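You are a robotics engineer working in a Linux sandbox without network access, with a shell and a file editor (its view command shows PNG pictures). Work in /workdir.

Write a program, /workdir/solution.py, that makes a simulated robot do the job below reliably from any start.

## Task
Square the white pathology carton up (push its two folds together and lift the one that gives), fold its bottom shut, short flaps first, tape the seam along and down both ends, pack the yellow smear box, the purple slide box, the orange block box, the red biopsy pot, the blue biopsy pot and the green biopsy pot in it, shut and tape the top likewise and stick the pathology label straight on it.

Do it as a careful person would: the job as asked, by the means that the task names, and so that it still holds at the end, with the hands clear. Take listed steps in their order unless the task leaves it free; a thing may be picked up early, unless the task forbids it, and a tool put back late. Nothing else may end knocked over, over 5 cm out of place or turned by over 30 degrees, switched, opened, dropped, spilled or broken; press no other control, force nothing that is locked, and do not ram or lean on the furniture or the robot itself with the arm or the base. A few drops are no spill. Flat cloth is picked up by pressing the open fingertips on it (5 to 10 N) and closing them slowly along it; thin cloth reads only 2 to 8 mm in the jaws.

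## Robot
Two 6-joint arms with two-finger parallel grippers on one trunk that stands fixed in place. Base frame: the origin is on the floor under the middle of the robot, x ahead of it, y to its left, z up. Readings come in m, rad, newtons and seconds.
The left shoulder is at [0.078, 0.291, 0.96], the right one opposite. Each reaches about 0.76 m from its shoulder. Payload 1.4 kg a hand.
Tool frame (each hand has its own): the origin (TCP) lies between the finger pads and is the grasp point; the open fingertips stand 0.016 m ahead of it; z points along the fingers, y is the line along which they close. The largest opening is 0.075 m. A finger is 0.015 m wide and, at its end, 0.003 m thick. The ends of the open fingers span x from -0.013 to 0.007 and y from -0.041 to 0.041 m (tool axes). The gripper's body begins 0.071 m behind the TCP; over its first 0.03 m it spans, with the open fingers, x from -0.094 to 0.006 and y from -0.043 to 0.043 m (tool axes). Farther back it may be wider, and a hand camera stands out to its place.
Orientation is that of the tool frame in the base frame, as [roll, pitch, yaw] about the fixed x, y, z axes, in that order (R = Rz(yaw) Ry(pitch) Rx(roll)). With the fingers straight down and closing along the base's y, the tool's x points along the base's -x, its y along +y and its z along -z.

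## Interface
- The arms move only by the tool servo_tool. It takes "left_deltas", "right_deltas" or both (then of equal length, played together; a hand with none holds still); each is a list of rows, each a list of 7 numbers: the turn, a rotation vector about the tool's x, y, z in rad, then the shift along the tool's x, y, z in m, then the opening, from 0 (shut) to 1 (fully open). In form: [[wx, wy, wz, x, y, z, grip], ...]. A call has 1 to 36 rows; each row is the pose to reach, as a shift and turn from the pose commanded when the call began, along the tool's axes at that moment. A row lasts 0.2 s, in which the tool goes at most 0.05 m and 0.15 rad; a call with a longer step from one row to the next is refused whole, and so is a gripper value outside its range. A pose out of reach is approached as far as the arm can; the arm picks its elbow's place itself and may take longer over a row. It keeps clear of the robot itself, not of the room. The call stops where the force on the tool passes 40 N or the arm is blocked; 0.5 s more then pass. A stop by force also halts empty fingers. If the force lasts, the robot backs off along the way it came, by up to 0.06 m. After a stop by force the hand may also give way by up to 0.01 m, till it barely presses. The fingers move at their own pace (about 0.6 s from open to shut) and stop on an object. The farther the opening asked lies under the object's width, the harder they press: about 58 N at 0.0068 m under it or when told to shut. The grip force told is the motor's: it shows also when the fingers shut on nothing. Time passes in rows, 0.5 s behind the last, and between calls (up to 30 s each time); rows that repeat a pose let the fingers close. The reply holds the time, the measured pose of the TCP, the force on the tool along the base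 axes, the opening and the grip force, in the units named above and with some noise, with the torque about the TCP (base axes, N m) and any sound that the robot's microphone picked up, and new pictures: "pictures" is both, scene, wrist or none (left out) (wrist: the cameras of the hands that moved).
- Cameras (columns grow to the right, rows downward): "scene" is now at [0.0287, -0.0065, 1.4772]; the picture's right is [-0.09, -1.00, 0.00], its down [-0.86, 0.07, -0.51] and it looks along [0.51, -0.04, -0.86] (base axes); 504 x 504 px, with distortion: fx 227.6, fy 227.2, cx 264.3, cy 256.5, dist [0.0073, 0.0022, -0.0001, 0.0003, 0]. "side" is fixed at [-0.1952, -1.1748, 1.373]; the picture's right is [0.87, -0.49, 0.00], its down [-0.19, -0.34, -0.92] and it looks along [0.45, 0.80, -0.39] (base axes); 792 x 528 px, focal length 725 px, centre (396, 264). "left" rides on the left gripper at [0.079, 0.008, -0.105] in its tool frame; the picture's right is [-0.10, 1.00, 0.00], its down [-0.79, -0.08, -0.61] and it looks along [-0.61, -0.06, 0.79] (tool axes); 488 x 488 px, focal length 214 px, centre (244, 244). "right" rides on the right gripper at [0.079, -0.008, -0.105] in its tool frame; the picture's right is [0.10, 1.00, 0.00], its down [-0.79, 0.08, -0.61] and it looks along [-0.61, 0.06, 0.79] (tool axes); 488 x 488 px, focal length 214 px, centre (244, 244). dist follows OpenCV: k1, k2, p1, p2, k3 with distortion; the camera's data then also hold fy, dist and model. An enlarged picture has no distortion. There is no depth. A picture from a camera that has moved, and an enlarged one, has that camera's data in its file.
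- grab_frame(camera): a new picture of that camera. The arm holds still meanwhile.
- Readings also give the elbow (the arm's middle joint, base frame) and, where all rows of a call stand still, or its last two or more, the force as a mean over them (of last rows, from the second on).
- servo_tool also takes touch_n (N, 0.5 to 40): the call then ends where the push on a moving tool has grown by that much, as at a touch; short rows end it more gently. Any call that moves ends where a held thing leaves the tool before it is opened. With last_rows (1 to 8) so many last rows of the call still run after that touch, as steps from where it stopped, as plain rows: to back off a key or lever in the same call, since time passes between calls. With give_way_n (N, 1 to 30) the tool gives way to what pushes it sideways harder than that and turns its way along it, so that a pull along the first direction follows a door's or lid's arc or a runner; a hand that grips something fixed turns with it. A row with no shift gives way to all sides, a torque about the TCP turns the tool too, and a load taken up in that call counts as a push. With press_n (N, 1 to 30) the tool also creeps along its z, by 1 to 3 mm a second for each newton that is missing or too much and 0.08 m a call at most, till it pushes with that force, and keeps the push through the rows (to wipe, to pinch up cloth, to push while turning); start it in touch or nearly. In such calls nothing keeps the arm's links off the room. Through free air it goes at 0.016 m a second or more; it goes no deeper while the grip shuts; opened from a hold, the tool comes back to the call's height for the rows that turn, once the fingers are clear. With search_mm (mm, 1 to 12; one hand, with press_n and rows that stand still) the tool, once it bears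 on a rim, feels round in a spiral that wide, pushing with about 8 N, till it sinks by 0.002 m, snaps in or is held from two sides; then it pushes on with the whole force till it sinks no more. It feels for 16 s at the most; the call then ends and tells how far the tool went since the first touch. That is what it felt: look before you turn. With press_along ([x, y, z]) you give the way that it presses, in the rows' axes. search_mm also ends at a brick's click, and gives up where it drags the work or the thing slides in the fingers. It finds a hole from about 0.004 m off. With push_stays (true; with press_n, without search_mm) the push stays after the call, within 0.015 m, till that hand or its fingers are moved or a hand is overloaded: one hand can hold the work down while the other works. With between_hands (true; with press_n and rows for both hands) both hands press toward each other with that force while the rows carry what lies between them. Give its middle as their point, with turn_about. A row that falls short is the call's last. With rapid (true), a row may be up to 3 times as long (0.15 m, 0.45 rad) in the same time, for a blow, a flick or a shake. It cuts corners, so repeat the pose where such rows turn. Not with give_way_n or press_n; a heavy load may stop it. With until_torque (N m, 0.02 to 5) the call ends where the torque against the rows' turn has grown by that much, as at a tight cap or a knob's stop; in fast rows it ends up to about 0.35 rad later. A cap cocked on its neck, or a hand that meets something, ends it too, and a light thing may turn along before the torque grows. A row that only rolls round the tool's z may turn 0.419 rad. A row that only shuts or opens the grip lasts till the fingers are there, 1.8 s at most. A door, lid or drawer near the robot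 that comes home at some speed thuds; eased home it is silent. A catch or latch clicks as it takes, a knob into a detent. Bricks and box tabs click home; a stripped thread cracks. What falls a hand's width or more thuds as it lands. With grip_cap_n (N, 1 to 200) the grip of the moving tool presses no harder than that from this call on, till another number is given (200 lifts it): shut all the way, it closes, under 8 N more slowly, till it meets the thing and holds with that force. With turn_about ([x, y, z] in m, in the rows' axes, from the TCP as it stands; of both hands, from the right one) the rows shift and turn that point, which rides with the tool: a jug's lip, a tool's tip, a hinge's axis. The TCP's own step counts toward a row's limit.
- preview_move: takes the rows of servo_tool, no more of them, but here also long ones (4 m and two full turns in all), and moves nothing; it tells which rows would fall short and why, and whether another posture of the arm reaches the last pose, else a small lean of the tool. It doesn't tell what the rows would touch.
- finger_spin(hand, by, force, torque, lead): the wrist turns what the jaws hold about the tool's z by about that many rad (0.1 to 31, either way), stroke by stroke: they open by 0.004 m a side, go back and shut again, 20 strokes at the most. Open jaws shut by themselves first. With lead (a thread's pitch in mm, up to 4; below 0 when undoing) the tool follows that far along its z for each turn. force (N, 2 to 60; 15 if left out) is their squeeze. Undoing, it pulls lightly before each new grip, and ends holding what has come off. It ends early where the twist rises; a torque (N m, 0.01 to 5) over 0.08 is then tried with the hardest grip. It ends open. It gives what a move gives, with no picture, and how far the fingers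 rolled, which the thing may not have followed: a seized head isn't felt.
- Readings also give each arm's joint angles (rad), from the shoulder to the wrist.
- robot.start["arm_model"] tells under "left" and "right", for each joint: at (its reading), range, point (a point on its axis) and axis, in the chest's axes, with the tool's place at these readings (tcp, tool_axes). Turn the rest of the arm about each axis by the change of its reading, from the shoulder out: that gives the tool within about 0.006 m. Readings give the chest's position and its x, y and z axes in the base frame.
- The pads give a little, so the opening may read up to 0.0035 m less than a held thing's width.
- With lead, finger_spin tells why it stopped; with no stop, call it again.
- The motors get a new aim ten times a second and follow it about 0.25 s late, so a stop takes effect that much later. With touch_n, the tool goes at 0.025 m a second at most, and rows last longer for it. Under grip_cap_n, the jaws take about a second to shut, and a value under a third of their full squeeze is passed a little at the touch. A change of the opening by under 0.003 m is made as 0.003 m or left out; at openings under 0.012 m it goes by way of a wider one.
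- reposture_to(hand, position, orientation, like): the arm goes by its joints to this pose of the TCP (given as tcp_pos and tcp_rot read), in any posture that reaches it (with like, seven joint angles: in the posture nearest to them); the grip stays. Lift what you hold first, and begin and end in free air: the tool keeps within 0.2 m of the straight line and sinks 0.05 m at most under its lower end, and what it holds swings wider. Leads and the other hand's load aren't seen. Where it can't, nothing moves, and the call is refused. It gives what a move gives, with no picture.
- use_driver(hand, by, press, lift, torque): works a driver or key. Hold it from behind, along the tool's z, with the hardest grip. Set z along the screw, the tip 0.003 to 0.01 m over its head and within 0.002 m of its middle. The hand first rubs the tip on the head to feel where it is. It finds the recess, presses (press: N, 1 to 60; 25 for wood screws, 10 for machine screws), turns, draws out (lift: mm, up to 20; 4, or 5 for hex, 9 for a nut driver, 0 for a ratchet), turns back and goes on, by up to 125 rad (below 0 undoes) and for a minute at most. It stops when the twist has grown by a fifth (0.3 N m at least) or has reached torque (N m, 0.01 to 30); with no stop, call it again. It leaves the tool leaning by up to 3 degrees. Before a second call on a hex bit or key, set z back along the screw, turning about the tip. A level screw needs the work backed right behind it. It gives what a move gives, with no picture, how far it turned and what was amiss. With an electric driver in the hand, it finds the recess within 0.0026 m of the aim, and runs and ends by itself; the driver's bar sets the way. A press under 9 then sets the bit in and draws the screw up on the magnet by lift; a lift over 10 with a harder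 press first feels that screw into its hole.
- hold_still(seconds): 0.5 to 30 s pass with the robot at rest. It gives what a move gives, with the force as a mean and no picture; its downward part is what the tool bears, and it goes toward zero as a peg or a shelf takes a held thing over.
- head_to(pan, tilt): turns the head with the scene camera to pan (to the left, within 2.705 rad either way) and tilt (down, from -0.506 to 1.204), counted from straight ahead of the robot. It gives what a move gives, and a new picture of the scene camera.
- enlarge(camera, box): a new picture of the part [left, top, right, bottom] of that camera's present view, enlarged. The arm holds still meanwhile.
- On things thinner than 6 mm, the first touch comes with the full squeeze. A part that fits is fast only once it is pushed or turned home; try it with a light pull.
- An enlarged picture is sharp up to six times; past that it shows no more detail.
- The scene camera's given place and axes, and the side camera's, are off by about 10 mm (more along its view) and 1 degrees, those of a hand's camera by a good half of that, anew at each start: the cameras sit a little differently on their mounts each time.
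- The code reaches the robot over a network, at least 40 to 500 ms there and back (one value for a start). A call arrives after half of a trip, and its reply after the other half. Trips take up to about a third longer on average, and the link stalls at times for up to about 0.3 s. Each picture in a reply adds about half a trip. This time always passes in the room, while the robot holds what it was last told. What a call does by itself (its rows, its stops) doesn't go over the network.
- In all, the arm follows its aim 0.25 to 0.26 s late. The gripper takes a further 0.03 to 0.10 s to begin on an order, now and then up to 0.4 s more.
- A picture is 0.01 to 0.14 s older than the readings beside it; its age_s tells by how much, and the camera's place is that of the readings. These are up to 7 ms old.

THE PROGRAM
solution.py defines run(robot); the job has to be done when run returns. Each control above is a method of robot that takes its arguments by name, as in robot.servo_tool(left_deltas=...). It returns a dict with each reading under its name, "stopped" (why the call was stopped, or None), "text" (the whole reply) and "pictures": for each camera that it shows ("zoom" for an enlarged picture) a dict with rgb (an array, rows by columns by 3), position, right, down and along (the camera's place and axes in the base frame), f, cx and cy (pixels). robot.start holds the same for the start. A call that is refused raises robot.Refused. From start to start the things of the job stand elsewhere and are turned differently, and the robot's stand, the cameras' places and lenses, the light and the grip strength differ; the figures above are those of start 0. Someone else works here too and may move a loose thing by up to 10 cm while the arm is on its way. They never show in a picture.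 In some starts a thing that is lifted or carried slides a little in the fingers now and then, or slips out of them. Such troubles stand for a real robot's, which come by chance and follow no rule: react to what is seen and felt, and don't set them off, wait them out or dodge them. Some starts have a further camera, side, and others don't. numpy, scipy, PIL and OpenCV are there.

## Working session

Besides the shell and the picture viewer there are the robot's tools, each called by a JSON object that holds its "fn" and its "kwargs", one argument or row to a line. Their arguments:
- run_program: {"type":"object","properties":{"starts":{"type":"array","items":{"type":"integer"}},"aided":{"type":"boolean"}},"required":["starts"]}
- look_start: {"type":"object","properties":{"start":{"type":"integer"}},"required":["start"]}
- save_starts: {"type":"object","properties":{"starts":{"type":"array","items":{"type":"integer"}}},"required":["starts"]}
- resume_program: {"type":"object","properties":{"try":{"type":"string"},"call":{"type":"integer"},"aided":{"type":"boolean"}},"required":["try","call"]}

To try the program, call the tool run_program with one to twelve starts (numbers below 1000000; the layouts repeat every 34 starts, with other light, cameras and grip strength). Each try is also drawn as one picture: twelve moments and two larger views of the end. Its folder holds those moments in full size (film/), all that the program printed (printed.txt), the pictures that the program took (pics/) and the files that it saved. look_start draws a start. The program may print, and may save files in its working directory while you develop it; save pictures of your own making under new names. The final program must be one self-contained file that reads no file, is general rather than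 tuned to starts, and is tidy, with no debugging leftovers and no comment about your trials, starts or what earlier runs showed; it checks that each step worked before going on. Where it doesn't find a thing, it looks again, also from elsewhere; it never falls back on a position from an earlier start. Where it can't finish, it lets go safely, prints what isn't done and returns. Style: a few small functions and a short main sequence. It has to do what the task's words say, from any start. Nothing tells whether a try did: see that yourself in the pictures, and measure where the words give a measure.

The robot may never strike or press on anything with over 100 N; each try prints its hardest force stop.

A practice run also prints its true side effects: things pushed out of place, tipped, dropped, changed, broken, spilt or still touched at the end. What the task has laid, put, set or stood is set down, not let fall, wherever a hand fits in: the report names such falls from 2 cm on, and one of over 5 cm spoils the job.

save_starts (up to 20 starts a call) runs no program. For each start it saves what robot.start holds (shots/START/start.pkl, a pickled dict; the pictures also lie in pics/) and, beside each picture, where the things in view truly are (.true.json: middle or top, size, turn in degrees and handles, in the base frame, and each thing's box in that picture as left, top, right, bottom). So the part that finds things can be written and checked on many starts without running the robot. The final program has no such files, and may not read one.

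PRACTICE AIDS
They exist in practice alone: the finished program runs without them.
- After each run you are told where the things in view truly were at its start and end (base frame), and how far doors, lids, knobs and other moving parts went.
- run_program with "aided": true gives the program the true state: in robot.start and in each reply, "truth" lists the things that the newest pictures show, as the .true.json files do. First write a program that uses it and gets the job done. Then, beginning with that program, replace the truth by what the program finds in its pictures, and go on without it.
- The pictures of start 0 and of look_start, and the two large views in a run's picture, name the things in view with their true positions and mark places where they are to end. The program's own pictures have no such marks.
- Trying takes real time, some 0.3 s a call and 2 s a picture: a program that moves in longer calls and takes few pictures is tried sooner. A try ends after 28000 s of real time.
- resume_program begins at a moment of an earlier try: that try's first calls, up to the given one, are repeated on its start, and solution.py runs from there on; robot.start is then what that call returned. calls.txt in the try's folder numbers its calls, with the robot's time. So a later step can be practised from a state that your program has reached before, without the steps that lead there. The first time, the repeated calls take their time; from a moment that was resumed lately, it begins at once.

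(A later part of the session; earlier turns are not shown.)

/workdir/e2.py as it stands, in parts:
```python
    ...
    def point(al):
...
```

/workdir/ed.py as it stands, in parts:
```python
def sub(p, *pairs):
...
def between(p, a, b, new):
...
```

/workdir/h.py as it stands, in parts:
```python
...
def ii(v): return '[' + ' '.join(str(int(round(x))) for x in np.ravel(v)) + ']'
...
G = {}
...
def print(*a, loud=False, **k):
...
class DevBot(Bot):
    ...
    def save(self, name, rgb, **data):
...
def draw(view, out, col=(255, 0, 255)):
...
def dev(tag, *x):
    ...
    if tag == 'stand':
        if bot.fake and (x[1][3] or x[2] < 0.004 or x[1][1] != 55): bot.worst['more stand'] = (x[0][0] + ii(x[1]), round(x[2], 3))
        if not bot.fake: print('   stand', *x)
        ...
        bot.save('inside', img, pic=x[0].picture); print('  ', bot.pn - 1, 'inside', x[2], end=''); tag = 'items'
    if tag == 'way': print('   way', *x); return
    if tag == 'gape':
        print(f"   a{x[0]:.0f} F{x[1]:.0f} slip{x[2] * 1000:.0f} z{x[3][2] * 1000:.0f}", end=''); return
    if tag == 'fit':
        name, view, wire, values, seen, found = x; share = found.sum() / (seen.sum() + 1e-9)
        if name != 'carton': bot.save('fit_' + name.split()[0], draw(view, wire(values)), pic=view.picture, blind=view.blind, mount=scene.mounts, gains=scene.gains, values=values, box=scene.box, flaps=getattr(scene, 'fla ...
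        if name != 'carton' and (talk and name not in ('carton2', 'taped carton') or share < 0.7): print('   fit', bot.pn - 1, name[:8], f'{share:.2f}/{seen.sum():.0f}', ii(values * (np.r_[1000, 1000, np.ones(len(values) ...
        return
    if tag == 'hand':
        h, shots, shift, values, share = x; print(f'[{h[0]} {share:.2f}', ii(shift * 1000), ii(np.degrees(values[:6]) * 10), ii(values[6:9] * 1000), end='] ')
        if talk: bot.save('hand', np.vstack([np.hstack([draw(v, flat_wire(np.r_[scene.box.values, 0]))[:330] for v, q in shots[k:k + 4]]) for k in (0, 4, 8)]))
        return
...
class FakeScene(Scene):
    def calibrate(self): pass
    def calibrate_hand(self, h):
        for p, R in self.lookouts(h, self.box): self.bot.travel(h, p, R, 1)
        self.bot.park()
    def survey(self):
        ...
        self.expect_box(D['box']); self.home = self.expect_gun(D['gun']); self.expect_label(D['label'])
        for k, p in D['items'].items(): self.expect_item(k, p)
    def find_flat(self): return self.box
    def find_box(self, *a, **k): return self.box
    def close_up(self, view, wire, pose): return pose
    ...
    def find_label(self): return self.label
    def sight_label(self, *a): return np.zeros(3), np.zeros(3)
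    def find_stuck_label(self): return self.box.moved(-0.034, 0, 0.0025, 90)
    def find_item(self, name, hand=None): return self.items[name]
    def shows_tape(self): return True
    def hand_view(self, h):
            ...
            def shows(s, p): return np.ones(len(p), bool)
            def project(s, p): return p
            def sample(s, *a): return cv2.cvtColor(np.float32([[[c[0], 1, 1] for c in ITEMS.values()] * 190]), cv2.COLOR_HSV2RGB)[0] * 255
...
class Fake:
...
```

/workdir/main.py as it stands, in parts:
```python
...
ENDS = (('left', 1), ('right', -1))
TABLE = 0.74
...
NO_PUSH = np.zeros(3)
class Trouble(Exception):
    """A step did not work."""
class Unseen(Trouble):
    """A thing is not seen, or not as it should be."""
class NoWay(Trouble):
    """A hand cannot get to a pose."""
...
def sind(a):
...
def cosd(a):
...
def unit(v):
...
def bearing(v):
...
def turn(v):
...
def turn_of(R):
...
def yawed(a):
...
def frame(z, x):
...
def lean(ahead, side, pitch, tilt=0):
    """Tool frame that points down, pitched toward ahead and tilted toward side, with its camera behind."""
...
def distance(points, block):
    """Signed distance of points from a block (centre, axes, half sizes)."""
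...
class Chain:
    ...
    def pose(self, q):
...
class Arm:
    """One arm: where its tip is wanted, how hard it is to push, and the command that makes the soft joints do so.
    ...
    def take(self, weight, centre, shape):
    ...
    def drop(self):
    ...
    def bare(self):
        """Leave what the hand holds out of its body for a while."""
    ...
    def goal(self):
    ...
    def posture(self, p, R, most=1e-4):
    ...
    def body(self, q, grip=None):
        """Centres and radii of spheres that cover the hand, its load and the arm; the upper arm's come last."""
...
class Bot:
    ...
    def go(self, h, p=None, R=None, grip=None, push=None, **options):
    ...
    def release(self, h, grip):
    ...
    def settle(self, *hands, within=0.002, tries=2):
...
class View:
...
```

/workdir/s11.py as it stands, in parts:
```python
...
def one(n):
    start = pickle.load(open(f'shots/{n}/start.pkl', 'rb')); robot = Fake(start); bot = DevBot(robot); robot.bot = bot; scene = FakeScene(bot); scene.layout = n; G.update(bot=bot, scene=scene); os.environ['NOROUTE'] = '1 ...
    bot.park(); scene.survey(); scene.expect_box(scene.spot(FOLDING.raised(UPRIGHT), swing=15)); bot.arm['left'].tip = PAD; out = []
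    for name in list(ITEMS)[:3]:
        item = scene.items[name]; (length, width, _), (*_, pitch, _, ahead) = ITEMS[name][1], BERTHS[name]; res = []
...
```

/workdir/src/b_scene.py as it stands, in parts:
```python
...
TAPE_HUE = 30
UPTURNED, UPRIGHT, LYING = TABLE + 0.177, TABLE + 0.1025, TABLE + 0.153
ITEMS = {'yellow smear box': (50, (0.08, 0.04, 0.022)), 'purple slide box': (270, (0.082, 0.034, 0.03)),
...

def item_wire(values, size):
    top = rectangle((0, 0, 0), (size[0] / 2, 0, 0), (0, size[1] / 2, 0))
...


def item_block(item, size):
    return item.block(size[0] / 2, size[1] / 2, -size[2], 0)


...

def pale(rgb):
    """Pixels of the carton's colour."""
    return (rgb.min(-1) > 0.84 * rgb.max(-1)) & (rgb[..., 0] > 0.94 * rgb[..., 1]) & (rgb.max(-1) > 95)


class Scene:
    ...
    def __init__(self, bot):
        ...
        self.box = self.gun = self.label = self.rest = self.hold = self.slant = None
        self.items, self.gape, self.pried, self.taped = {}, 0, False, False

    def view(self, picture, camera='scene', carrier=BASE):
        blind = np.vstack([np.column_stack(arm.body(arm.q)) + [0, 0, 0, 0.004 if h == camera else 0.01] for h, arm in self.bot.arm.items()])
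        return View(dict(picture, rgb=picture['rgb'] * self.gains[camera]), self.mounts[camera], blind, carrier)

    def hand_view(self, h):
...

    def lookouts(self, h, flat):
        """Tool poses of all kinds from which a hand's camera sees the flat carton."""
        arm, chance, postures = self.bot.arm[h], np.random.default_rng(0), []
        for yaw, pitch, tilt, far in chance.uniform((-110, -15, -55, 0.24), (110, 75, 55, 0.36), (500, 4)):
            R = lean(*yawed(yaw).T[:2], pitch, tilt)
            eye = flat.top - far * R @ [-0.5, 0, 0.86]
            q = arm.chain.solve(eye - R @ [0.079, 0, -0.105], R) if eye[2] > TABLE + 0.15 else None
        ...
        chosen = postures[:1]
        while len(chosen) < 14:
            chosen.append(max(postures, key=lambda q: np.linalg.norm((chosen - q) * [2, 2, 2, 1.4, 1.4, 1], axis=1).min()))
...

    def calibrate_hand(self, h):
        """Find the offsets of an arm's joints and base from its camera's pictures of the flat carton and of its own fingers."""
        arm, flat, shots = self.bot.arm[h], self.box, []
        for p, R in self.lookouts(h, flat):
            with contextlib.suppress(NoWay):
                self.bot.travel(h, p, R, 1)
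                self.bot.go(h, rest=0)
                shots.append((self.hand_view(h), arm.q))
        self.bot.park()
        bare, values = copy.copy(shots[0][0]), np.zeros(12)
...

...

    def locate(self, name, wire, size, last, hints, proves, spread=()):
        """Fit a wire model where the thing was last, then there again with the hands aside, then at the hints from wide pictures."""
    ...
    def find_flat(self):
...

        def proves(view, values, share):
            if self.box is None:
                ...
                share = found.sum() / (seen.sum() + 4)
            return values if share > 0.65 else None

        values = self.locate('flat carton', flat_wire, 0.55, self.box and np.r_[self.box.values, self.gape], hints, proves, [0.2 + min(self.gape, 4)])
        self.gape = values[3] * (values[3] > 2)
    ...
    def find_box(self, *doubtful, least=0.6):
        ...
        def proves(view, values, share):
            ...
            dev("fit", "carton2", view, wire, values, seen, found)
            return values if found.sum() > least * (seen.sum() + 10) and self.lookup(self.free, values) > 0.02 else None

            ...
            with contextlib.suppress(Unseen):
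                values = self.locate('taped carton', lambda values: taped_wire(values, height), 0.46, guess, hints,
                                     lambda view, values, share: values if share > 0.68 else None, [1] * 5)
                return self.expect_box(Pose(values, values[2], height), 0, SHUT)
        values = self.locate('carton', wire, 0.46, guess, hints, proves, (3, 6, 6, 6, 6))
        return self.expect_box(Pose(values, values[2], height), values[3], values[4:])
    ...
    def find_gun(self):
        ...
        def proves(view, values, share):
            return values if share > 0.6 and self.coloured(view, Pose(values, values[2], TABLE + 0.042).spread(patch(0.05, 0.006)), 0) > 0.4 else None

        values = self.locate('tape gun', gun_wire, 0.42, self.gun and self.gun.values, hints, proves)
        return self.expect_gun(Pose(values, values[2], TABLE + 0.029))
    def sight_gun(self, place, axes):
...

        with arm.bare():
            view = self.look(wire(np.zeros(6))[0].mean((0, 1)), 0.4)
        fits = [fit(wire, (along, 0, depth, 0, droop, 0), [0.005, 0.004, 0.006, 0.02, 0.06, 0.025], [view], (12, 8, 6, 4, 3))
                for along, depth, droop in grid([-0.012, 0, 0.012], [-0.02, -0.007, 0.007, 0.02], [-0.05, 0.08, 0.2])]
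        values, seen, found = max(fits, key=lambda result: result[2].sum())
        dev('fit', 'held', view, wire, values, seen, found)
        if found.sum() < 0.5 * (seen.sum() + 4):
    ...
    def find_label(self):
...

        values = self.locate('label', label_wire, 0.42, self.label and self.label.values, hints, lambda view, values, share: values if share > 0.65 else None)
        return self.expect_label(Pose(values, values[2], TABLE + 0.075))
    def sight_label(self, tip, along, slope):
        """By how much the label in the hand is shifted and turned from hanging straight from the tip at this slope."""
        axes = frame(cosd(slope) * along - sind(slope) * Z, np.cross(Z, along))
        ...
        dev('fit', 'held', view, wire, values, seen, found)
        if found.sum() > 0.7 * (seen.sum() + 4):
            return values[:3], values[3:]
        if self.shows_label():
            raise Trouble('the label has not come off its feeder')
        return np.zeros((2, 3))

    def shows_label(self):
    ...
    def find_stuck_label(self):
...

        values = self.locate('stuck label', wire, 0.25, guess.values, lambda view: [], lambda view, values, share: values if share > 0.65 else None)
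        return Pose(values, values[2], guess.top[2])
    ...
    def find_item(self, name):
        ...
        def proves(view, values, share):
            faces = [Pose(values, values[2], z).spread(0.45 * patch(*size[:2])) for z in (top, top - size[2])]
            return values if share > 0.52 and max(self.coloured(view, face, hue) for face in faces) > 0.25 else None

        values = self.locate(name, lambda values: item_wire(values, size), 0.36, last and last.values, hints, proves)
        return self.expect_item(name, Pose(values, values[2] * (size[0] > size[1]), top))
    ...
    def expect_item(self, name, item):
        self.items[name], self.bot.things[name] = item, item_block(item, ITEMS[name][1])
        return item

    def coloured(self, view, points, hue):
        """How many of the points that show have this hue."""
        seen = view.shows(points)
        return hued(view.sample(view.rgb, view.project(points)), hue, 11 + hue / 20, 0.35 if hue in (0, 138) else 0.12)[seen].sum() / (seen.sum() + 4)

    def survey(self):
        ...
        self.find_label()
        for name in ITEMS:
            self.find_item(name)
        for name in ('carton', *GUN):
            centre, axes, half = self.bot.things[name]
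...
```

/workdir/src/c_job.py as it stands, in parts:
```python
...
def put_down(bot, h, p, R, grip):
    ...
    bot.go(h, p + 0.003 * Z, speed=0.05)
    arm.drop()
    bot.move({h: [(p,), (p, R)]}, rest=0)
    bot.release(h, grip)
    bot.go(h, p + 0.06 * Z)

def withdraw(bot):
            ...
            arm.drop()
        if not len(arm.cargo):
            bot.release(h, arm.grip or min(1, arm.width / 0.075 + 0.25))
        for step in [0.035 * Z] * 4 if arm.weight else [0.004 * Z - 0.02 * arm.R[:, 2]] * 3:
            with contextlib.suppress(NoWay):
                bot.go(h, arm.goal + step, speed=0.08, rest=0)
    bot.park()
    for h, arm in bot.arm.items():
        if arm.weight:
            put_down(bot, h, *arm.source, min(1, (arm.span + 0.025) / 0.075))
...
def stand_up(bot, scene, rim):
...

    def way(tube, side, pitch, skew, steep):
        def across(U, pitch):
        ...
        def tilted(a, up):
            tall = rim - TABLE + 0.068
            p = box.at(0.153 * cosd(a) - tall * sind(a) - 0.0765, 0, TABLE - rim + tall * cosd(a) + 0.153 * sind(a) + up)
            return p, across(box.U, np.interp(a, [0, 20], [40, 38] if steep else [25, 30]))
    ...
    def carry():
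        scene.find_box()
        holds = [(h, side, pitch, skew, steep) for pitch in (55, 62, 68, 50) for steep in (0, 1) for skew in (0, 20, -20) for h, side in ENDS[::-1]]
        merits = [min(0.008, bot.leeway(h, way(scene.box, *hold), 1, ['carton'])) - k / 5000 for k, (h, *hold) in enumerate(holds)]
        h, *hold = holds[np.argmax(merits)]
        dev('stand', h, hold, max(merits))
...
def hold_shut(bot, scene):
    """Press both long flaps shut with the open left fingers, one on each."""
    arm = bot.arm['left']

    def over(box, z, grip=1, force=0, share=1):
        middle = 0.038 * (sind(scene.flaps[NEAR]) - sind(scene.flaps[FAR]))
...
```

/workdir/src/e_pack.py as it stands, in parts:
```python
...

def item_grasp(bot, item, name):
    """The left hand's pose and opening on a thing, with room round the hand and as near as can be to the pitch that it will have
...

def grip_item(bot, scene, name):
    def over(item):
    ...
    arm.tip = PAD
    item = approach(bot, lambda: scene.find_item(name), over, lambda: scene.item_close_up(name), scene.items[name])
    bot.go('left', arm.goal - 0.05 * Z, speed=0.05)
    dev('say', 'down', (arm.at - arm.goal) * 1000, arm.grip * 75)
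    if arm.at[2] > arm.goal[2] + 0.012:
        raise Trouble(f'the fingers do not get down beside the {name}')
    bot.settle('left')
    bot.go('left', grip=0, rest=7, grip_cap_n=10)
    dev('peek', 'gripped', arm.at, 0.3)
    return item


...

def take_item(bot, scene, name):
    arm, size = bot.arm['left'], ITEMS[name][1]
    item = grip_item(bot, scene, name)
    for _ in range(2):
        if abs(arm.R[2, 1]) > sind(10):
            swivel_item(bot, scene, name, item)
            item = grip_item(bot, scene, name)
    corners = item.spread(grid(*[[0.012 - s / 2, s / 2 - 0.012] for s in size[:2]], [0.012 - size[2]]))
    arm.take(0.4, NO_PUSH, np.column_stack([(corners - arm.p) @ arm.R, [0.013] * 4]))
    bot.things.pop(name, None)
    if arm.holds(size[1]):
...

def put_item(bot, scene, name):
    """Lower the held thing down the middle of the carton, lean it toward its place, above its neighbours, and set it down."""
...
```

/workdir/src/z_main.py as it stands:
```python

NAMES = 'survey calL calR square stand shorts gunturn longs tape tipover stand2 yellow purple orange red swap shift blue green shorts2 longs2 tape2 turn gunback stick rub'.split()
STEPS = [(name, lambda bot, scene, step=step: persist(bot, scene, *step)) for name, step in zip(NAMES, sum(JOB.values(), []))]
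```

View /workdir/v/a.png

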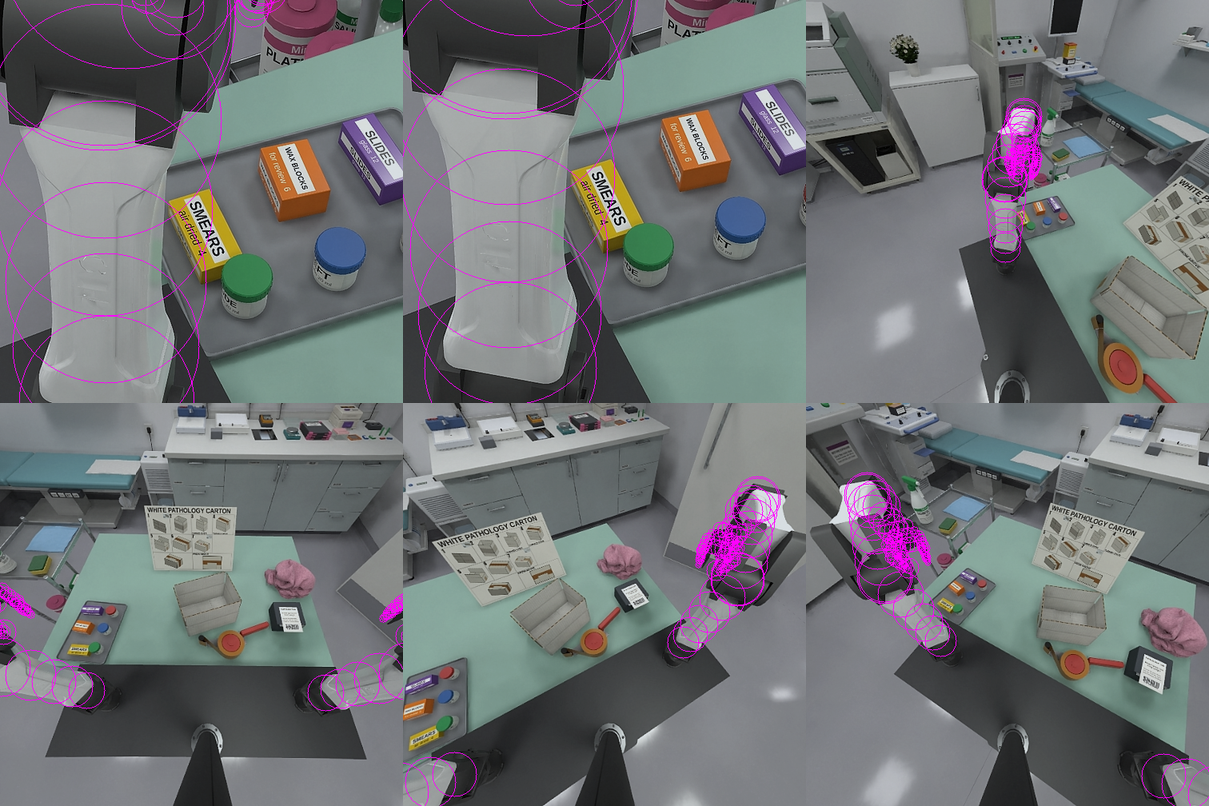

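```bash
cd /workdir && cat > t3.py <<'Q'
from ed import *
sub('src/b_scene.py',
("""        blind = np.vstack([np.column_stack(arm.body(arm.q)) + [0, 0, 0, 0.004 if h == camera else 0.01] for h, arm in self.bot.arm.items()])
        return View(dict(picture, rgb=picture['rgb'] * self.gains[camera]), self.mounts[camera], blind, carrier)
""", """        blind = np.array([np.column_stack(arm.body(arm.q)) + [0, 0, 0, 0.004 if h == camera else 0.01] for h, arm in self.bot.arm.items()])
        blind[:, -6:, 3] = 0.035
        return View(dict(picture, rgb=picture['rgb'] * self.gains[camera]), self.mounts[camera], np.vstack(blind), carrier)
"""))
between('src/b_scene.py', "    def locate(", "    def find_flat", '''    def locate(self, name, wire, size, last, hints, least, check=lambda view, values, share: (share, values), spread=()):
        """Fit a wire model where the thing was last, then there again with the hands aside, then at the hints from wide pictures.
        check may amend a fit and the share of its edges that were found; a fit far from the guess needs a greater share."""
        def guesses():
            if last is not None:
                yield [last]
                self.bot.park()
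                yield [last]
            for pan in (0, -0.5, 0.5):
                view = self.look([0.45, 0, TABLE], 1.6, pan)
                yield [view.search(wire, *hint) for hint in hints(view)]

        def fits(guess):
            view = self.look(wire(guess)[0].mean((0, 1)), size)
            for span, swing, doubt in ((0.028, 9, 0), (0.09, 24, 0.12)):
                values, seen, found = fit(wire, view.search(wire, guess, span, swing), [0.01, 0.01, 4, *spread], [view], (7, 4, 3))
                dev("fit", name, view, wire, values, seen, found)
                share, values = check(view, values, found.sum() / (seen.sum() + 4))
                yield share - doubt, values
                if share > 0.78:
                    break

        for group in guesses():
            share, values = max((result for guess in group for result in fits(guess)), key=lambda result: result[0], default=(0, None))
            if share > least:
                return values
        raise Unseen(f'the {name} is not seen')

''')
sub('src/b_scene.py',
("        def proves(view, values, share):", "        def check(view, values, share):"),
("            return values if share > 0.65 else None\n\n        values = self.locate('flat carton', flat_wire, 0.55, self.box and np.r_[self.box.values, self.gape], hints, proves, ",
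 "            return share, values\n\n        values = self.locate('flat carton', flat_wire, 0.55, self.box and np.r_[self.box.values, self.gape], hints, 0.65, check, "),
("            return values if found.sum() > least * (seen.sum() + 10) and self.lookup(self.free, values) > 0.02 else None",
 "            return found.sum() / (seen.sum() + 10) * (self.lookup(self.free, values) > 0.02), values"),
("""guess, hints,
                                     lambda view, values, share: values if share > 0.68 else None, [1] * 5)""", "guess, hints, 0.68, spread=[1] * 5)"),
("guess, hints, proves, (3, 6, 6, 6, 6))", "guess, hints, least, check, (3, 6, 6, 6, 6))"),
("            return values if share > 0.6 and self.coloured(view, Pose(values, values[2], TABLE + 0.042).spread(patch(0.05, 0.006)), 0) > 0.4 else None",
 "            return share * (self.coloured(view, Pose(values, values[2], TABLE + 0.042).spread(patch(0.05, 0.006)), 0) > 0.4), values"),
("self.gun and self.gun.values, hints, proves)", "self.gun and self.gun.values, hints, 0.6, check)"),
("hints, lambda view, values, share: values if share > 0.65 else None)", "hints, 0.65)"),
("lambda view: [], lambda view, values, share: values if share > 0.65 else None)", "lambda view: [], 0.65)"),
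("            return values if share > 0.52 and max(self.coloured(view, face, hue) for face in faces) > 0.25 else None",
 "            return share * (max(self.coloured(view, face, hue) for face in faces) > 0.25), values"),
("last and last.values, hints, proves)", "last and last.values, hints, 0.52, check)"),
("""        if found.sum() > 0.7 * (seen.sum() + 4):
            return values[:3], values[3:]
        if self.shows_label():
            raise Trouble('the label has not come off its feeder')
        return np.zeros((2, 3))
""", """        return values.reshape(2, 3) * (found.sum() > 0.7 * (seen.sum() + 4))
"""),
("from hanging straight from the tip at this slope.\"\"\"", "from hanging straight from the tip at this slope; nought if it is not seen.\"\"\""),
)
sub('src/f_label.py',
("""    if not len(arm.cargo):
        take_label(bot, scene)
""", """    fresh = not bot.tries or scene.shows_label()
    if fresh:
        take_label(bot, scene)
    elif not len(arm.cargo):
        return
"""),
("""    arm.drop()
    shift, twist = scene.sight_label(arm.goal, box.V, 52)
""", """    with arm.bare():
        shift, twist = scene.sight_label(arm.goal, box.V, 52)
    if fresh and not shift.any():
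        raise Unseen('the label is not seen in the hand')
    arm.drop()
"""),
("    bot.park()\n    arm.tip = TIP\n    label = approach", "    arm.drop()\n    bot.park()\n    arm.tip = TIP\n    label = approach"))
between('src/c_job.py', "    def way(tube, side, pitch, skew, steep):", "        h, *hold = holds[np.argmax(merits)]", '''    def way(tube, side, pitch, skew, steep, beyond):
        def across(U, pitch):
            return frame(sind(pitch) * U - cosd(pitch) * Z, side * np.cross(Z, U))

        def tilted(share, up):
            tall, a = rim - TABLE + 0.068, share * (36 + 8 * steep if rim == UPTURNED else 20)
            p = box.at(0.153 * cosd(a) - tall * sind(a) - 0.0765 + beyond, 0, TABLE - rim + tall * cosd(a) + 0.153 * sind(a) + up)
            return p, across(box.U, np.interp(share, [0, 1], [40, 38] if steep else [25, 30]))

        R = across(tube.U, pitch)
        p = tube.at(-0.0505, 0, 0) - 0.056 * R[:, 2]
        low, inward = p - 0.044 * cosd(pitch) * Z, 0.4 * side * max(-side * p[1], 0) * np.array([0, 1, 0])
        poses = [(low - 0.04 * tube.U, R), (low, R), (p, R), (p + 0.11 * Z + inward, R), tilted(1, 0.025), tilted(1, -0.005)]
        return [(p, R @ turn([0, np.radians(skew), 0])) for p, R in poses + [tilted(share, -0.005) for share in (0.7, 0.45, 0.2, 0)]]

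    def carry():
        scene.find_box()
        holds = [(h, side, pitch, skew, steep, beyond) for pitch in (55, 62, 68, 50) for steep, beyond in ((0, 0), (0, 0.04), (1, 0), (1, 0.06))
                 for skew in (0, 20, -20) for h, side in ENDS[::-1]]
        merits = [min(0.008, bot.leeway(h, way(scene.box, *hold), 1, ['carton'])) - k / 10000 for k, (h, *hold) in enumerate(holds)]
''')
sub('h.py', ("if bot.fake and (x[1][3] or x[2] < 0.004", "if bot.fake and (x[1][3] or x[1][4] or x[2] < 0.004"),
("    def sight_label(self, *a): return np.zeros(3), np.zeros(3)", "    def sight_label(self, *a): return np.full((2, 3), 1e-6)"))
Q
python t3.py; NOROUTE=1 CUT=330 TAIL=40 G=-0.003 S=0.02 timeout 550 ./go.sh "" stand "all" all
```

```text
6 | stand more stand=l[1 50 -20 0 0]@0.0
23 | stand more stand=r[-1 55 0 1 0]@0.007
26 | stand more stand=l[1 50 -20 0 0]@-0.004
```

```bash
cd /workdir && cat > t3.py <<'Q'
from ed import *
sub('src/c_job.py',
("skew, steep, beyond):", "skew, steep):"), (" - 0.0765 + beyond, 0,", " - 0.0765, 0,"),
("""        holds = [(h, side, pitch, skew, steep, beyond) for pitch in (55, 62, 68, 50) for steep, beyond in ((0, 0), (0, 0.04), (1, 0), (1, 0.06))
                 for skew in (0, 20, -20) for h, side in ENDS[::-1]]
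""", """        holds = [(h, side, pitch, skew, steep) for pitch in (55, 62, 68, 50) for steep in (0, 1) for skew in (0, 20, -20) for h, side in ENDS[::-1]]
"""), ("- k / 10000 for", "- k / 5000 for"))
between('src/b_scene.py', "def item_wire(", "def item_block", '''def item_model(size):
    """The edges of a box or a pot round its middle, and the faces that hide some of them."""
    if size[0] == size[1]:
        rings = [circle(z * Z, r, count=16) for z, r in ((0.021, 0.021), (0.01, 0.021), (-0.021, 0.0195))]
        return outline(*rings), np.array([rectangle((0, 0, 0), 0.0205 * yawed(a)[0], 0.021 * Z) for a in (0, 45, 90, 135)])
    faces = cuboid(rectangle(size[2] / 2 * Z, (size[0] / 2, 0, 0), (0, size[1] / 2, 0)), size[2])
    return outline(*faces), np.vstack([faces, -faces[:1]])


def item_wire(values, size):
    return placed(values * [1, 1, size[0] > size[1]], TRAY + size[2] / 2, *item_model(size))


''')
sub('src/b_scene.py',
("UPTURNED, UPRIGHT, LYING = TABLE + 0.177, TABLE + 0.1025, TABLE + 0.153", "UPTURNED, UPRIGHT, LYING, TRAY = TABLE + 0.177, TABLE + 0.1025, TABLE + 0.153, TABLE + 0.004"),
("        self.items, self.gape, self.pried, self.taped = {}, 0, False, False\n", "        self.items, self.gape, self.pried, self.taped = {}, 0, False, False\n        self.sizes = {name: size for name, (_, size) in ITEMS.items()}\n"),
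('''    def lookouts(self, h, flat):
        """Tool poses of all kinds from which a hand's camera sees the flat carton."""
''', '''    def lookouts(self, h, point, count):
        """Tool poses of all kinds from which a hand's camera sees a point."""
'''), ("eye = flat.top - far", "eye = point - far"), ("while len(chosen) < 14:", "while len(chosen) < count:"),
('''    def calibrate_hand(self, h):
''', '''    def look_round(self, h, point, count):
        """A hand's pictures of a point from many sides, each with the arm's posture."""
        arm, shots = self.bot.arm[h], []
        for p, R in self.lookouts(h, point, count):
            with contextlib.suppress(NoWay):
                self.bot.travel(h, p + R @ arm.tip, R, 1)
                self.bot.go(h, rest=0)
                shots.append((self.hand_view(h), arm.q))
        return shots

    def calibrate_hand(self, h):
'''),
('''        arm, flat, shots = self.bot.arm[h], self.box, []
        for p, R in self.lookouts(h, flat):
            with contextlib.suppress(NoWay):
                self.bot.travel(h, p, R, 1)
                self.bot.go(h, rest=0)
                shots.append((self.hand_view(h), arm.q))
''', '''        arm, flat, shots = self.bot.arm[h], self.box, self.look_round(h, self.box.top, 14)
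'''),
('''        for name in ITEMS:
            self.find_item(name)
''', '''        self.stands = [self.find_item(name) for name in ITEMS]
'''))
between('src/b_scene.py', "    def find_item(", "    def coloured(", '''    def item_patches(self, view, name, size):
        """The places where a wide picture shows a thing's colour."""
        hue, top = ITEMS[name][0], TRAY + self.sizes[name][2]
        mask = tinted(self.plan(view, top), hue, 0.2) & self.near
        return self.patches(mask & (distance(self.GRID + top * Z, self.gun.moved(0.09, 0.016).block(0.155, 0.063, -1, 1)) > 0.02), size)

    def find_item(self, name):
        hue, size = ITEMS[name]

        def hints(view):
            return [(np.r_[p, 0], 0.024, 90 * (size[0] > size[1])) for p in self.item_patches(view, name, size[1] + 0.01)]

        def check(view, values, share):
            faces = [Pose(values, values[2], TRAY + z).spread(0.45 * patch(*size[:2])) for z in (size[2], 0)]
            return share * (max(self.coloured(view, face, hue) for face in faces) > 0.25), values

        values = self.locate(name, lambda values: item_wire(values, size), 0.36, None, hints, 0.52, check)
        return self.expect_item(name, Pose(values, values[2] * (size[0] > size[1]), TRAY + size[2]))

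    def item_close_up(self, name):
        """A thing's pose from the left hand's camera, which also tells where its neighbours stand now."""
        view, found = self.hand_view('left'), {}
        for other, size in self.sizes.items():
            top = self.items[other].top
            if other == name or other in self.bot.things and np.linalg.norm(top - self.items[name].top) < 0.13 and view.shows(top[None])[0]:
                found[other] = self.close_up(view, lambda values: item_wire(values, size), self.items[other])
                self.bot.things[other] = item_block(found[other] or self.items[other], size)
        return found[name]

    def colour_cloud(self, views, place, hue):
        """The points of the space round a place, outside the carton, that have a hue in the most pictures."""
        line = np.arange(-0.1, 0.1, 0.004)
        points = np.r_[place, TABLE] + grid(line, line, np.arange(0.002, 0.1, 0.004))
        points, votes = points[distance(points, self.bot.things['carton']) > 0.002], 0
        for view in views:
            brush = cv2.getStructuringElement(cv2.MORPH_ELLIPSE, (round(0.036 / view.pixel_size(points.mean(0))) | 1,) * 2)
            mask = cv2.morphologyEx(cv2.medianBlur(tinted(view.rgb, hue, 0.3).astype(np.uint8), 3), cv2.MORPH_CLOSE, brush)
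            columns, rows = np.clip(view.project(points).round().astype(int), 0, len(mask) - 1).T
            votes = votes + np.where(view.shows(points), mask[rows, columns], 0.7)
        return points[votes > max(votes.max() - 0.5, 0.72 * len(views))]

    def fit_item(self, views, cloud, size):
        """The middle and axes of a box whose colour fills the cloud, or of a pot whose cap does; None if there is none."""
        if size[0] == size[1]:
            starts = [(cloud.mean(0) - 0.015 * up, frame(up, np.array([1, 2, 3]))) for up in (Z, -Z, *circle(0, 1, count=12))]
        else:
            along = np.linalg.eigh(np.cov(cloud.T))[1][:, 2]
            starts = [(cloud.mean(0), frame(along, Z) @ yawed(a) @ turn([0, -np.pi / 2, 0])) for a in range(0, 180, 20)]
        results = []
        for middle, axes in starts:
            def wire(values):
                return [middle + values[:3] + part @ (turn(values[3:]) @ axes).T for part in item_model(size)]

            values, seen, found = fit(wire, np.zeros(6), [0.005] * 3 + [0.2] * 3, views, (7, 5, 4, 3, 3))
            if found.sum() > 0.6 * (seen.sum() + 10) and wire(values)[0][..., 2].min() > TABLE - 0.008:
                results.append((2 * found.sum() - seen.sum(), middle + values[:3], turn(values[3:]) @ axes))
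        dev('lie', views, cloud, size, results)
        return max(results, key=lambda result: result[0])[1:] if results else None

    def sight_item(self, name):
        """The middle and axes of a thing that may lie any way: the left hand looks round each patch of its colour, and round its last place."""
        self.bot.park()
        last = self.items[name].top
        places = sorted(self.item_patches(self.look((last + self.box.top) / 2, 1), name, 0.025), key=lambda p: np.linalg.norm(p - last[:2]))
        for place in (*places, last[:2]):
            views = [view for view, _ in self.look_round('left', np.r_[place, TRAY], 5)]
            cloud = self.colour_cloud(views, place, ITEMS[name][0])
            lie = len(cloud) > 10 and self.fit_item(views, cloud, ITEMS[name][1])
            if lie:
                return lie
        raise Unseen(f'the {name} is not seen')

    def expect_item(self, name, item):
        self.items[name], self.bot.things[name] = item, item_block(item, self.sizes[name])
        return item

''')
sub('src/b_scene.py',
("        return hued(view.sample(view.rgb, view.project(points)), hue, 11 + hue / 20, 0.35 if hue in (0, 138) else 0.12)[seen]", "        return tinted(view.sample(view.rgb, view.project(points)), hue, 0.12)[seen]"),
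('''def pale(rgb):
''', '''def tinted(rgb, hue, least):
    """Pixels of a thing's colour. Red and green have to be strong, to stand out from the cloth and the table."""
    return hued(rgb, hue, 11 + hue / 20, 0.35 if hue in (0, 138) else least)


def pale(rgb):
'''))
sub('src/e_pack.py',
("def item_grasp(bot, item, name):", "def item_grasp(bot, scene, item, name):"), ("item_grasp(bot, item, name)", "item_grasp(bot, scene, item, name)"),
("ITEMS[name][1]", "scene.sizes[name]"),
("lambda: scene.find_item(name), over", "lambda: recover_item(bot, scene, name), over"),
('''    bot.go('left', arm.goal - 0.05 * Z, speed=0.05)
    dev('say', 'down', (arm.at - arm.goal) * 1000, arm.grip * 75)
    if arm.at[2] > arm.goal[2] + 0.012:
        raise Trouble(f'the fingers do not get down beside the {name}')
    bot.settle('left')
    bot.go('left', grip=0, rest=7, grip_cap_n=10)
    dev('peek', 'gripped', arm.at, 0.3)
    return item
''', '''    close_on(bot, name)
    return item
'''),
('''    arm = bot.arm['left']
    arm.tip = PAD
    item = approach''', '''    bot.arm['left'].tip = PAD
    item = approach'''),
('''def grip_item(''', '''def close_on(bot, name):
    """Lower the open left hand from above a thing, and grip it gently."""
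    arm = bot.arm['left']
    bot.go('left', arm.goal - 0.05 * Z, speed=0.05)
    dev('say', 'down', (arm.at - arm.goal) * 1000, arm.grip * 75)
    if arm.at[2] > arm.goal[2] + 0.012:
        raise Trouble(f'the fingers do not get down beside the {name}')
    bot.settle('left')
    bot.go('left', grip=0, rest=7, grip_cap_n=10)
    dev('peek', 'gripped', arm.at, 0.3)


def lift_item(bot, name, middle, axes, size):
    arm = bot.arm['left']
    corners = middle + grid(*[[0.012 - s / 2, s / 2 - 0.012] for s in size[:2]], [0.012 - size[2] / 2]) @ axes.T
    arm.take(0.4, NO_PUSH, np.column_stack([(corners - arm.p) @ arm.R, [0.013] * 4]))
    bot.things.pop(name, None)
    if arm.holds(size[1]):
        bot.go('left', arm.goal + 0.06 * Z, speed=0.05)
    if not arm.holds(size[1]):
        raise Trouble(f'the {name} is not in the hand')


def set_right(bot, scene, name, middle, axes):
    """Grip a thing that lies askew, tip it level or as nearly so as the hand can, and set it down on a free place of the tray."""
    arm, size = bot.arm['left'], scene.sizes[name]
    grip, p = (size[1] + 0.018) / 0.075, np.r_[middle[:2], max(middle[2], TRAY + 0.02)]

    def room(p, R):
        postures = [arm.posture(p + up * Z, R) for up in (0, 0.06)]
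        return -1 if any(q is None for q in postures) else min(0.006, bot.clearance('left', np.array(postures), grip, [name]).min())

    def grasp(side, pitch):
        ahead = unit(np.cross(side, Z))
        R = turn(-np.radians(pitch) * side) @ np.column_stack([-ahead, side, np.cross(side, ahead)])
        slope = np.degrees(np.arctan2(axes[:, 2] @ ahead, axes[:, 2] @ np.cross(ahead, side)))
        after = np.clip(pitch + slope, -35, 55)
        return room(p, R) - abs(pitch + slope - after) / 3000 - (abs(pitch - 15) + abs(after - 15)) / 30000, R, after

    def stand(place):
        R1 = lean(place.U, place.V, after)
        centre = place.raised(TRAY + np.abs(R1 @ R.T @ axes)[2] @ size / 2).top
        p1, others = centre + R1 @ R.T @ (p - middle), [distance(centre, bot.things[other]) for other in (*ITEMS, 'carton') if other in bot.things]
        return room(p1, R1) + 0.3 * min(0.06, *others) - np.linalg.norm(p1 - p) / 100 - np.linalg.norm(turn_of(R1 @ R.T)) / 1000, p1, R1, place

    merit, R, after = max((grasp(way * axes[:, 1], pitch) for way in (1, -1) for pitch in range(-35, 56, 10)), key=lambda option: option[0])
    dev('say', 'right', merit, np.degrees(np.arccos(-R[2, 2])), after)
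    if merit < -0.5:
        raise NoWay(f'the {name} is out of reach')
    bot.things[name] = middle, axes, np.array(size) / 2
    bot.travel('left', p + 0.05 * Z, R, grip)
    bot.settle('left', tries=3)
    close_on(bot, name)
    lift_item(bot, name, middle, axes, size)
    with arm.bare():
        _, *pose, place = max((stand(spot.moved(0, 0, 0, a)) for spot in scene.stands for a in range(0, 360, 30 if size[0] == size[1] else 180)),
                              key=lambda option: option[0])
    put_down(bot, 'left', pose[0] - pose[1] @ PAD, pose[1], grip)
    scene.expect_item(name, place.raised(TRAY + size[2]))


def recover_item(bot, scene, name):
    """Find a thing that is not as it was last seen, and set it right if it has fallen askew. A box may stay on its side."""
    length, width, height = ITEMS[name][1]
    for _ in range(4):
        bot.arm['left'].tip = PAD
        middle, axes = scene.sight_item(name)
        along, side, up = axes.T
        if length == width:
            size, axes = (length, width, height), frame(up, Z)
        else:
            size, up = ((length, height, width), side) if abs(side[2]) > abs(up[2]) + 0.2 else ((length, width, height), up)
            axes = frame(up * np.sign(up[2]), along)
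        scene.sizes[name] = size
        if axes[2, 2] > cosd(12):
            return scene.expect_item(name, Pose(middle, bearing(along) * (length > width), middle[2] + size[2] / 2))
        set_right(bot, scene, name, middle, axes)
    raise Trouble(f'the {name} cannot be set right')


def grip_item('''))
between('src/e_pack.py', "def take_item(", "def put_item", '''def take_item(bot, scene, name):
    item = grip_item(bot, scene, name)
    for _ in range(2):
        if abs(bot.arm['left'].R[2, 1]) > sind(10):
            swivel_item(bot, scene, name, item)
            item = grip_item(bot, scene, name)
    lift_item(bot, name, *item_block(item, scene.sizes[name])[:2], scene.sizes[name])


''')
sub('h.py', ("self.lookouts(h, self.box)", "self.lookouts(h, self.box.top, 14)"),
("        for k, p in D['items'].items(): self.expect_item(k, p)", "        self.stands = [self.expect_item(k, p) for k, p in D['items'].items()]"),
("    if tag == 'way': print('   way', *x); return\n", """    if tag == 'way': print('   way', *x); return
    if tag == 'lie':
        views, cloud, size, results = x; results = sorted(results, key=lambda r: -r[0])
        best = results[0] if results else (0, cloud.mean(0), np.eye(3)); wire = [best[1] + part @ best[2].T for part in item_model(size)]
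        def crop(v):
            u, w = np.clip(v.project(best[1]).astype(int), 70, 418); return cv2.resize(draw(v, wire)[w - 70:w + 70, u - 70:u + 70], (250, 250))
        bot.save('lie', np.hstack([crop(v) for v in views]), views=[dict(vars(v), tone=None, picture=None, rgb=v.rgb.astype(np.float16)) for v in views], size=size, cloud=cloud, carton=bot.things['carton'])
        near = min((k for k in ITEMS if k in bot.T), key=lambda k: np.linalg.norm(bot.T[k]['centre'] - best[1])); t = bot.T[near]
        print('\\n   lie', bot.pn - 1, len(cloud), [round(r[0]) for r in results[:4]], ii(best[1] * 1000), 'tilt', round(np.degrees(np.arccos(best[2][2, 2]))), 'true', near[:3], ii((t['centre'] - best[1]) * 1000), t.get('tilt')); return
"""))
open('src/z_main.py', 'w').write('''

NAMES = 'survey calL calR square stand shorts gunturn longs tape tipover stand2 yellow purple orange red swap shift blue green shorts2 longs2 tape2 turn gunback stick rub'.split()
STEPS = [(name, lambda bot, scene, step=step: persist(bot, scene, *step)) for name, step in zip(NAMES, sum(JOB.values(), []))]


def labeltest(bot, scene):
    for k in range(3):
        bot.tries = k
        take_label(bot, scene)
        bot.park()
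        if not scene.shows_label():
            dev('retry', Trouble(f'label taken at try {k}'))
            return
    dev('retry', Trouble('label never taken'))


def droptest(bot, scene):
    """dev only: let things fall askew on purpose, to practise setting them right"""
    chance = np.random.default_rng(int(scene.box.top[0] * 1e5))
    arm = bot.arm['left']
    for name in chance.permutation(list(ITEMS))[:4]:
        name = str(name)
        try:
            take_item(bot, scene, name)
            other = min((k for k in ITEMS if k != name), key=lambda k: np.linalg.norm(scene.items[k].top - arm.at))
            with contextlib.suppress(NoWay):
                if 'pot' in name:
                    bot.go('left', arm.goal + 0.01 * Z, turn(np.radians(chance.uniform(55, 65)) * arm.R[:, 1]) @ arm.R)
                else:
                    bot.go('left', arm.goal + chance.uniform(0.5, 0.7) * (scene.items[other].top - scene.items[name].top) * [1, 1, 0], yawed(chance.uniform(-60, 60)) @ arm.R)
            arm.drop()
            bot.release('left', 1)
            bot.go('left', arm.goal + 0.03 * Z)
            dev('say', '\\nDROPPED ' + name)
            persist(bot, scene, lambda bot, scene: recover_item(bot, scene, name))
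            dev('retry', Trouble(f'{name} level, tilt {bot.T[name].get("tilt")}'))
        except Trouble as trouble:
            dev('retry', trouble)
            withdraw(bot)
''')
Q
python t3.py; cat > t2.py <<'Q'
import h
from h import *
import multiprocessing, json
def one(n):
    robot = Fake(pickle.load(open(f'/workdir/shots/{n}/start.pkl', 'rb'))); bot = DevBot(robot); scene = FakeScene(bot); scene.layout = n; robot.bot = bot; G.update(bot=bot, scene=scene); m.Arm.holds = lambda *a: True
    scene.survey(); scene.expect_box(scene.spot(FOLDING.raised(UPRIGHT), swing=15)); bot.park(); out = []
    rng = np.random.default_rng(n); said = []
    m.dev = lambda tag, *x: said.append(x[1:]) if tag == 'say' and x[0] == 'right' else None
    for name, slope in (('red biopsy pot', 90), ('blue biopsy pot', 90), ('purple slide box', 25)):
        it = scene.items[name]; ax = yawed(rng.uniform(0, 360)) @ turn([0, np.radians(slope), 0]); bot.arm['left'].tip = PAD; t = time.time()
        try: set_right(bot, scene, name, np.r_[it.top[:2], TRAY + (0.021 if slope == 90 else 0.035)], ax); out.append(f'{said[-1][0]:.3f} {said[-1][1]:.0f}>{said[-1][2]:.0f} {np.linalg.norm(scene.items[name].top - it.top):.2f} {time.time() - t:.0f}s')
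        except Trouble as e: out.append(str(e)); bot.arm['left'].drop()
    return n, out
with multiprocessing.Pool(2) as p:
    for r in p.map(one, range(0, 34, 2)): builtins.print(*r)
Q
./go.sh "" rub "" none; OMP_NUM_THREADS=1 python t2.py
```

```text
0 ['-0.006 25>-35 0.00 1s', '0.000 25>55 0.00 1s', '0.005 5>30 0.00 0s']
2 ['0.003 35>55 0.00 1s', '0.000 45>-35 0.00 1s', '0.005 5>20 0.00 1s']
4 ['-0.006 5>55 0.00 1s', '0.000 45>-35 0.00 1s', '0.005 5>20 0.00 0s']
6 ['-0.004 35>-35 0.00 1s', '-0.003 35>-35 0.00 1s', '0.005 5>20 0.00 1s']
8 ['0.000 45>-35 0.00 1s', '-0.005 15>55 0.00 1s', '0.005 15>-10 0.10 1s']
10 ['-0.006 5>55 0.00 1s', '-0.005 15>55 0.00 1s', '0.005 5>20 0.00 0s']
12 ['0.002 35>55 0.00 1s', '-0.008 5>55 0.00 1s', '0.005 5>20 0.00 0s']
14 ['-0.012 15>55 0.00 1s', '-0.003 35>-35 0.00 1s', '0.005 5>20 0.00 0s']
16 ['-0.006 25>-35 0.00 1s', '-0.003 35>-35 0.00 1s', '0.005 5>30 0.00 0s']
18 ['-0.004 45>-35 0.00 1s', '-0.002 45>-35 0.00 1s', '0.005 5>20 0.00 0s']
20 ['-0.003 35>-35 0.00 1s', '0.000 45>-35 0.00 1s', '0.005 5>20 0.00 0s']
22 ['0.000 45>-35 0.00 1s', '-0.003 15>55 0.00 1s', '0.005 5>20 0.00 0s']
24 ['-0.004 35>-35 0.00 1s', '-0.003 35>-35 0.00 1s', '0.005 15>-10 0.00 1s']
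26 ['-0.006 25>-35 0.00 1s', '-0.003 15>55 0.00 1s', '0.005 5>20 0.00 1s']
28 ['0.000 25>55 0.00 1s', '-0.003 25>55 0.00 1s', '0.005 5>20 0.00 0s']
30 ['-0.007 5>55 0.00 1s', '0.003 35>55 0.00 1s', '0.005 5>20 0.00 0s']
32 ['-0.009 5>55 0.00 1s', '-0.003 35>-35 0.00 1s', '0.005 5>20 0.00 1s']
```

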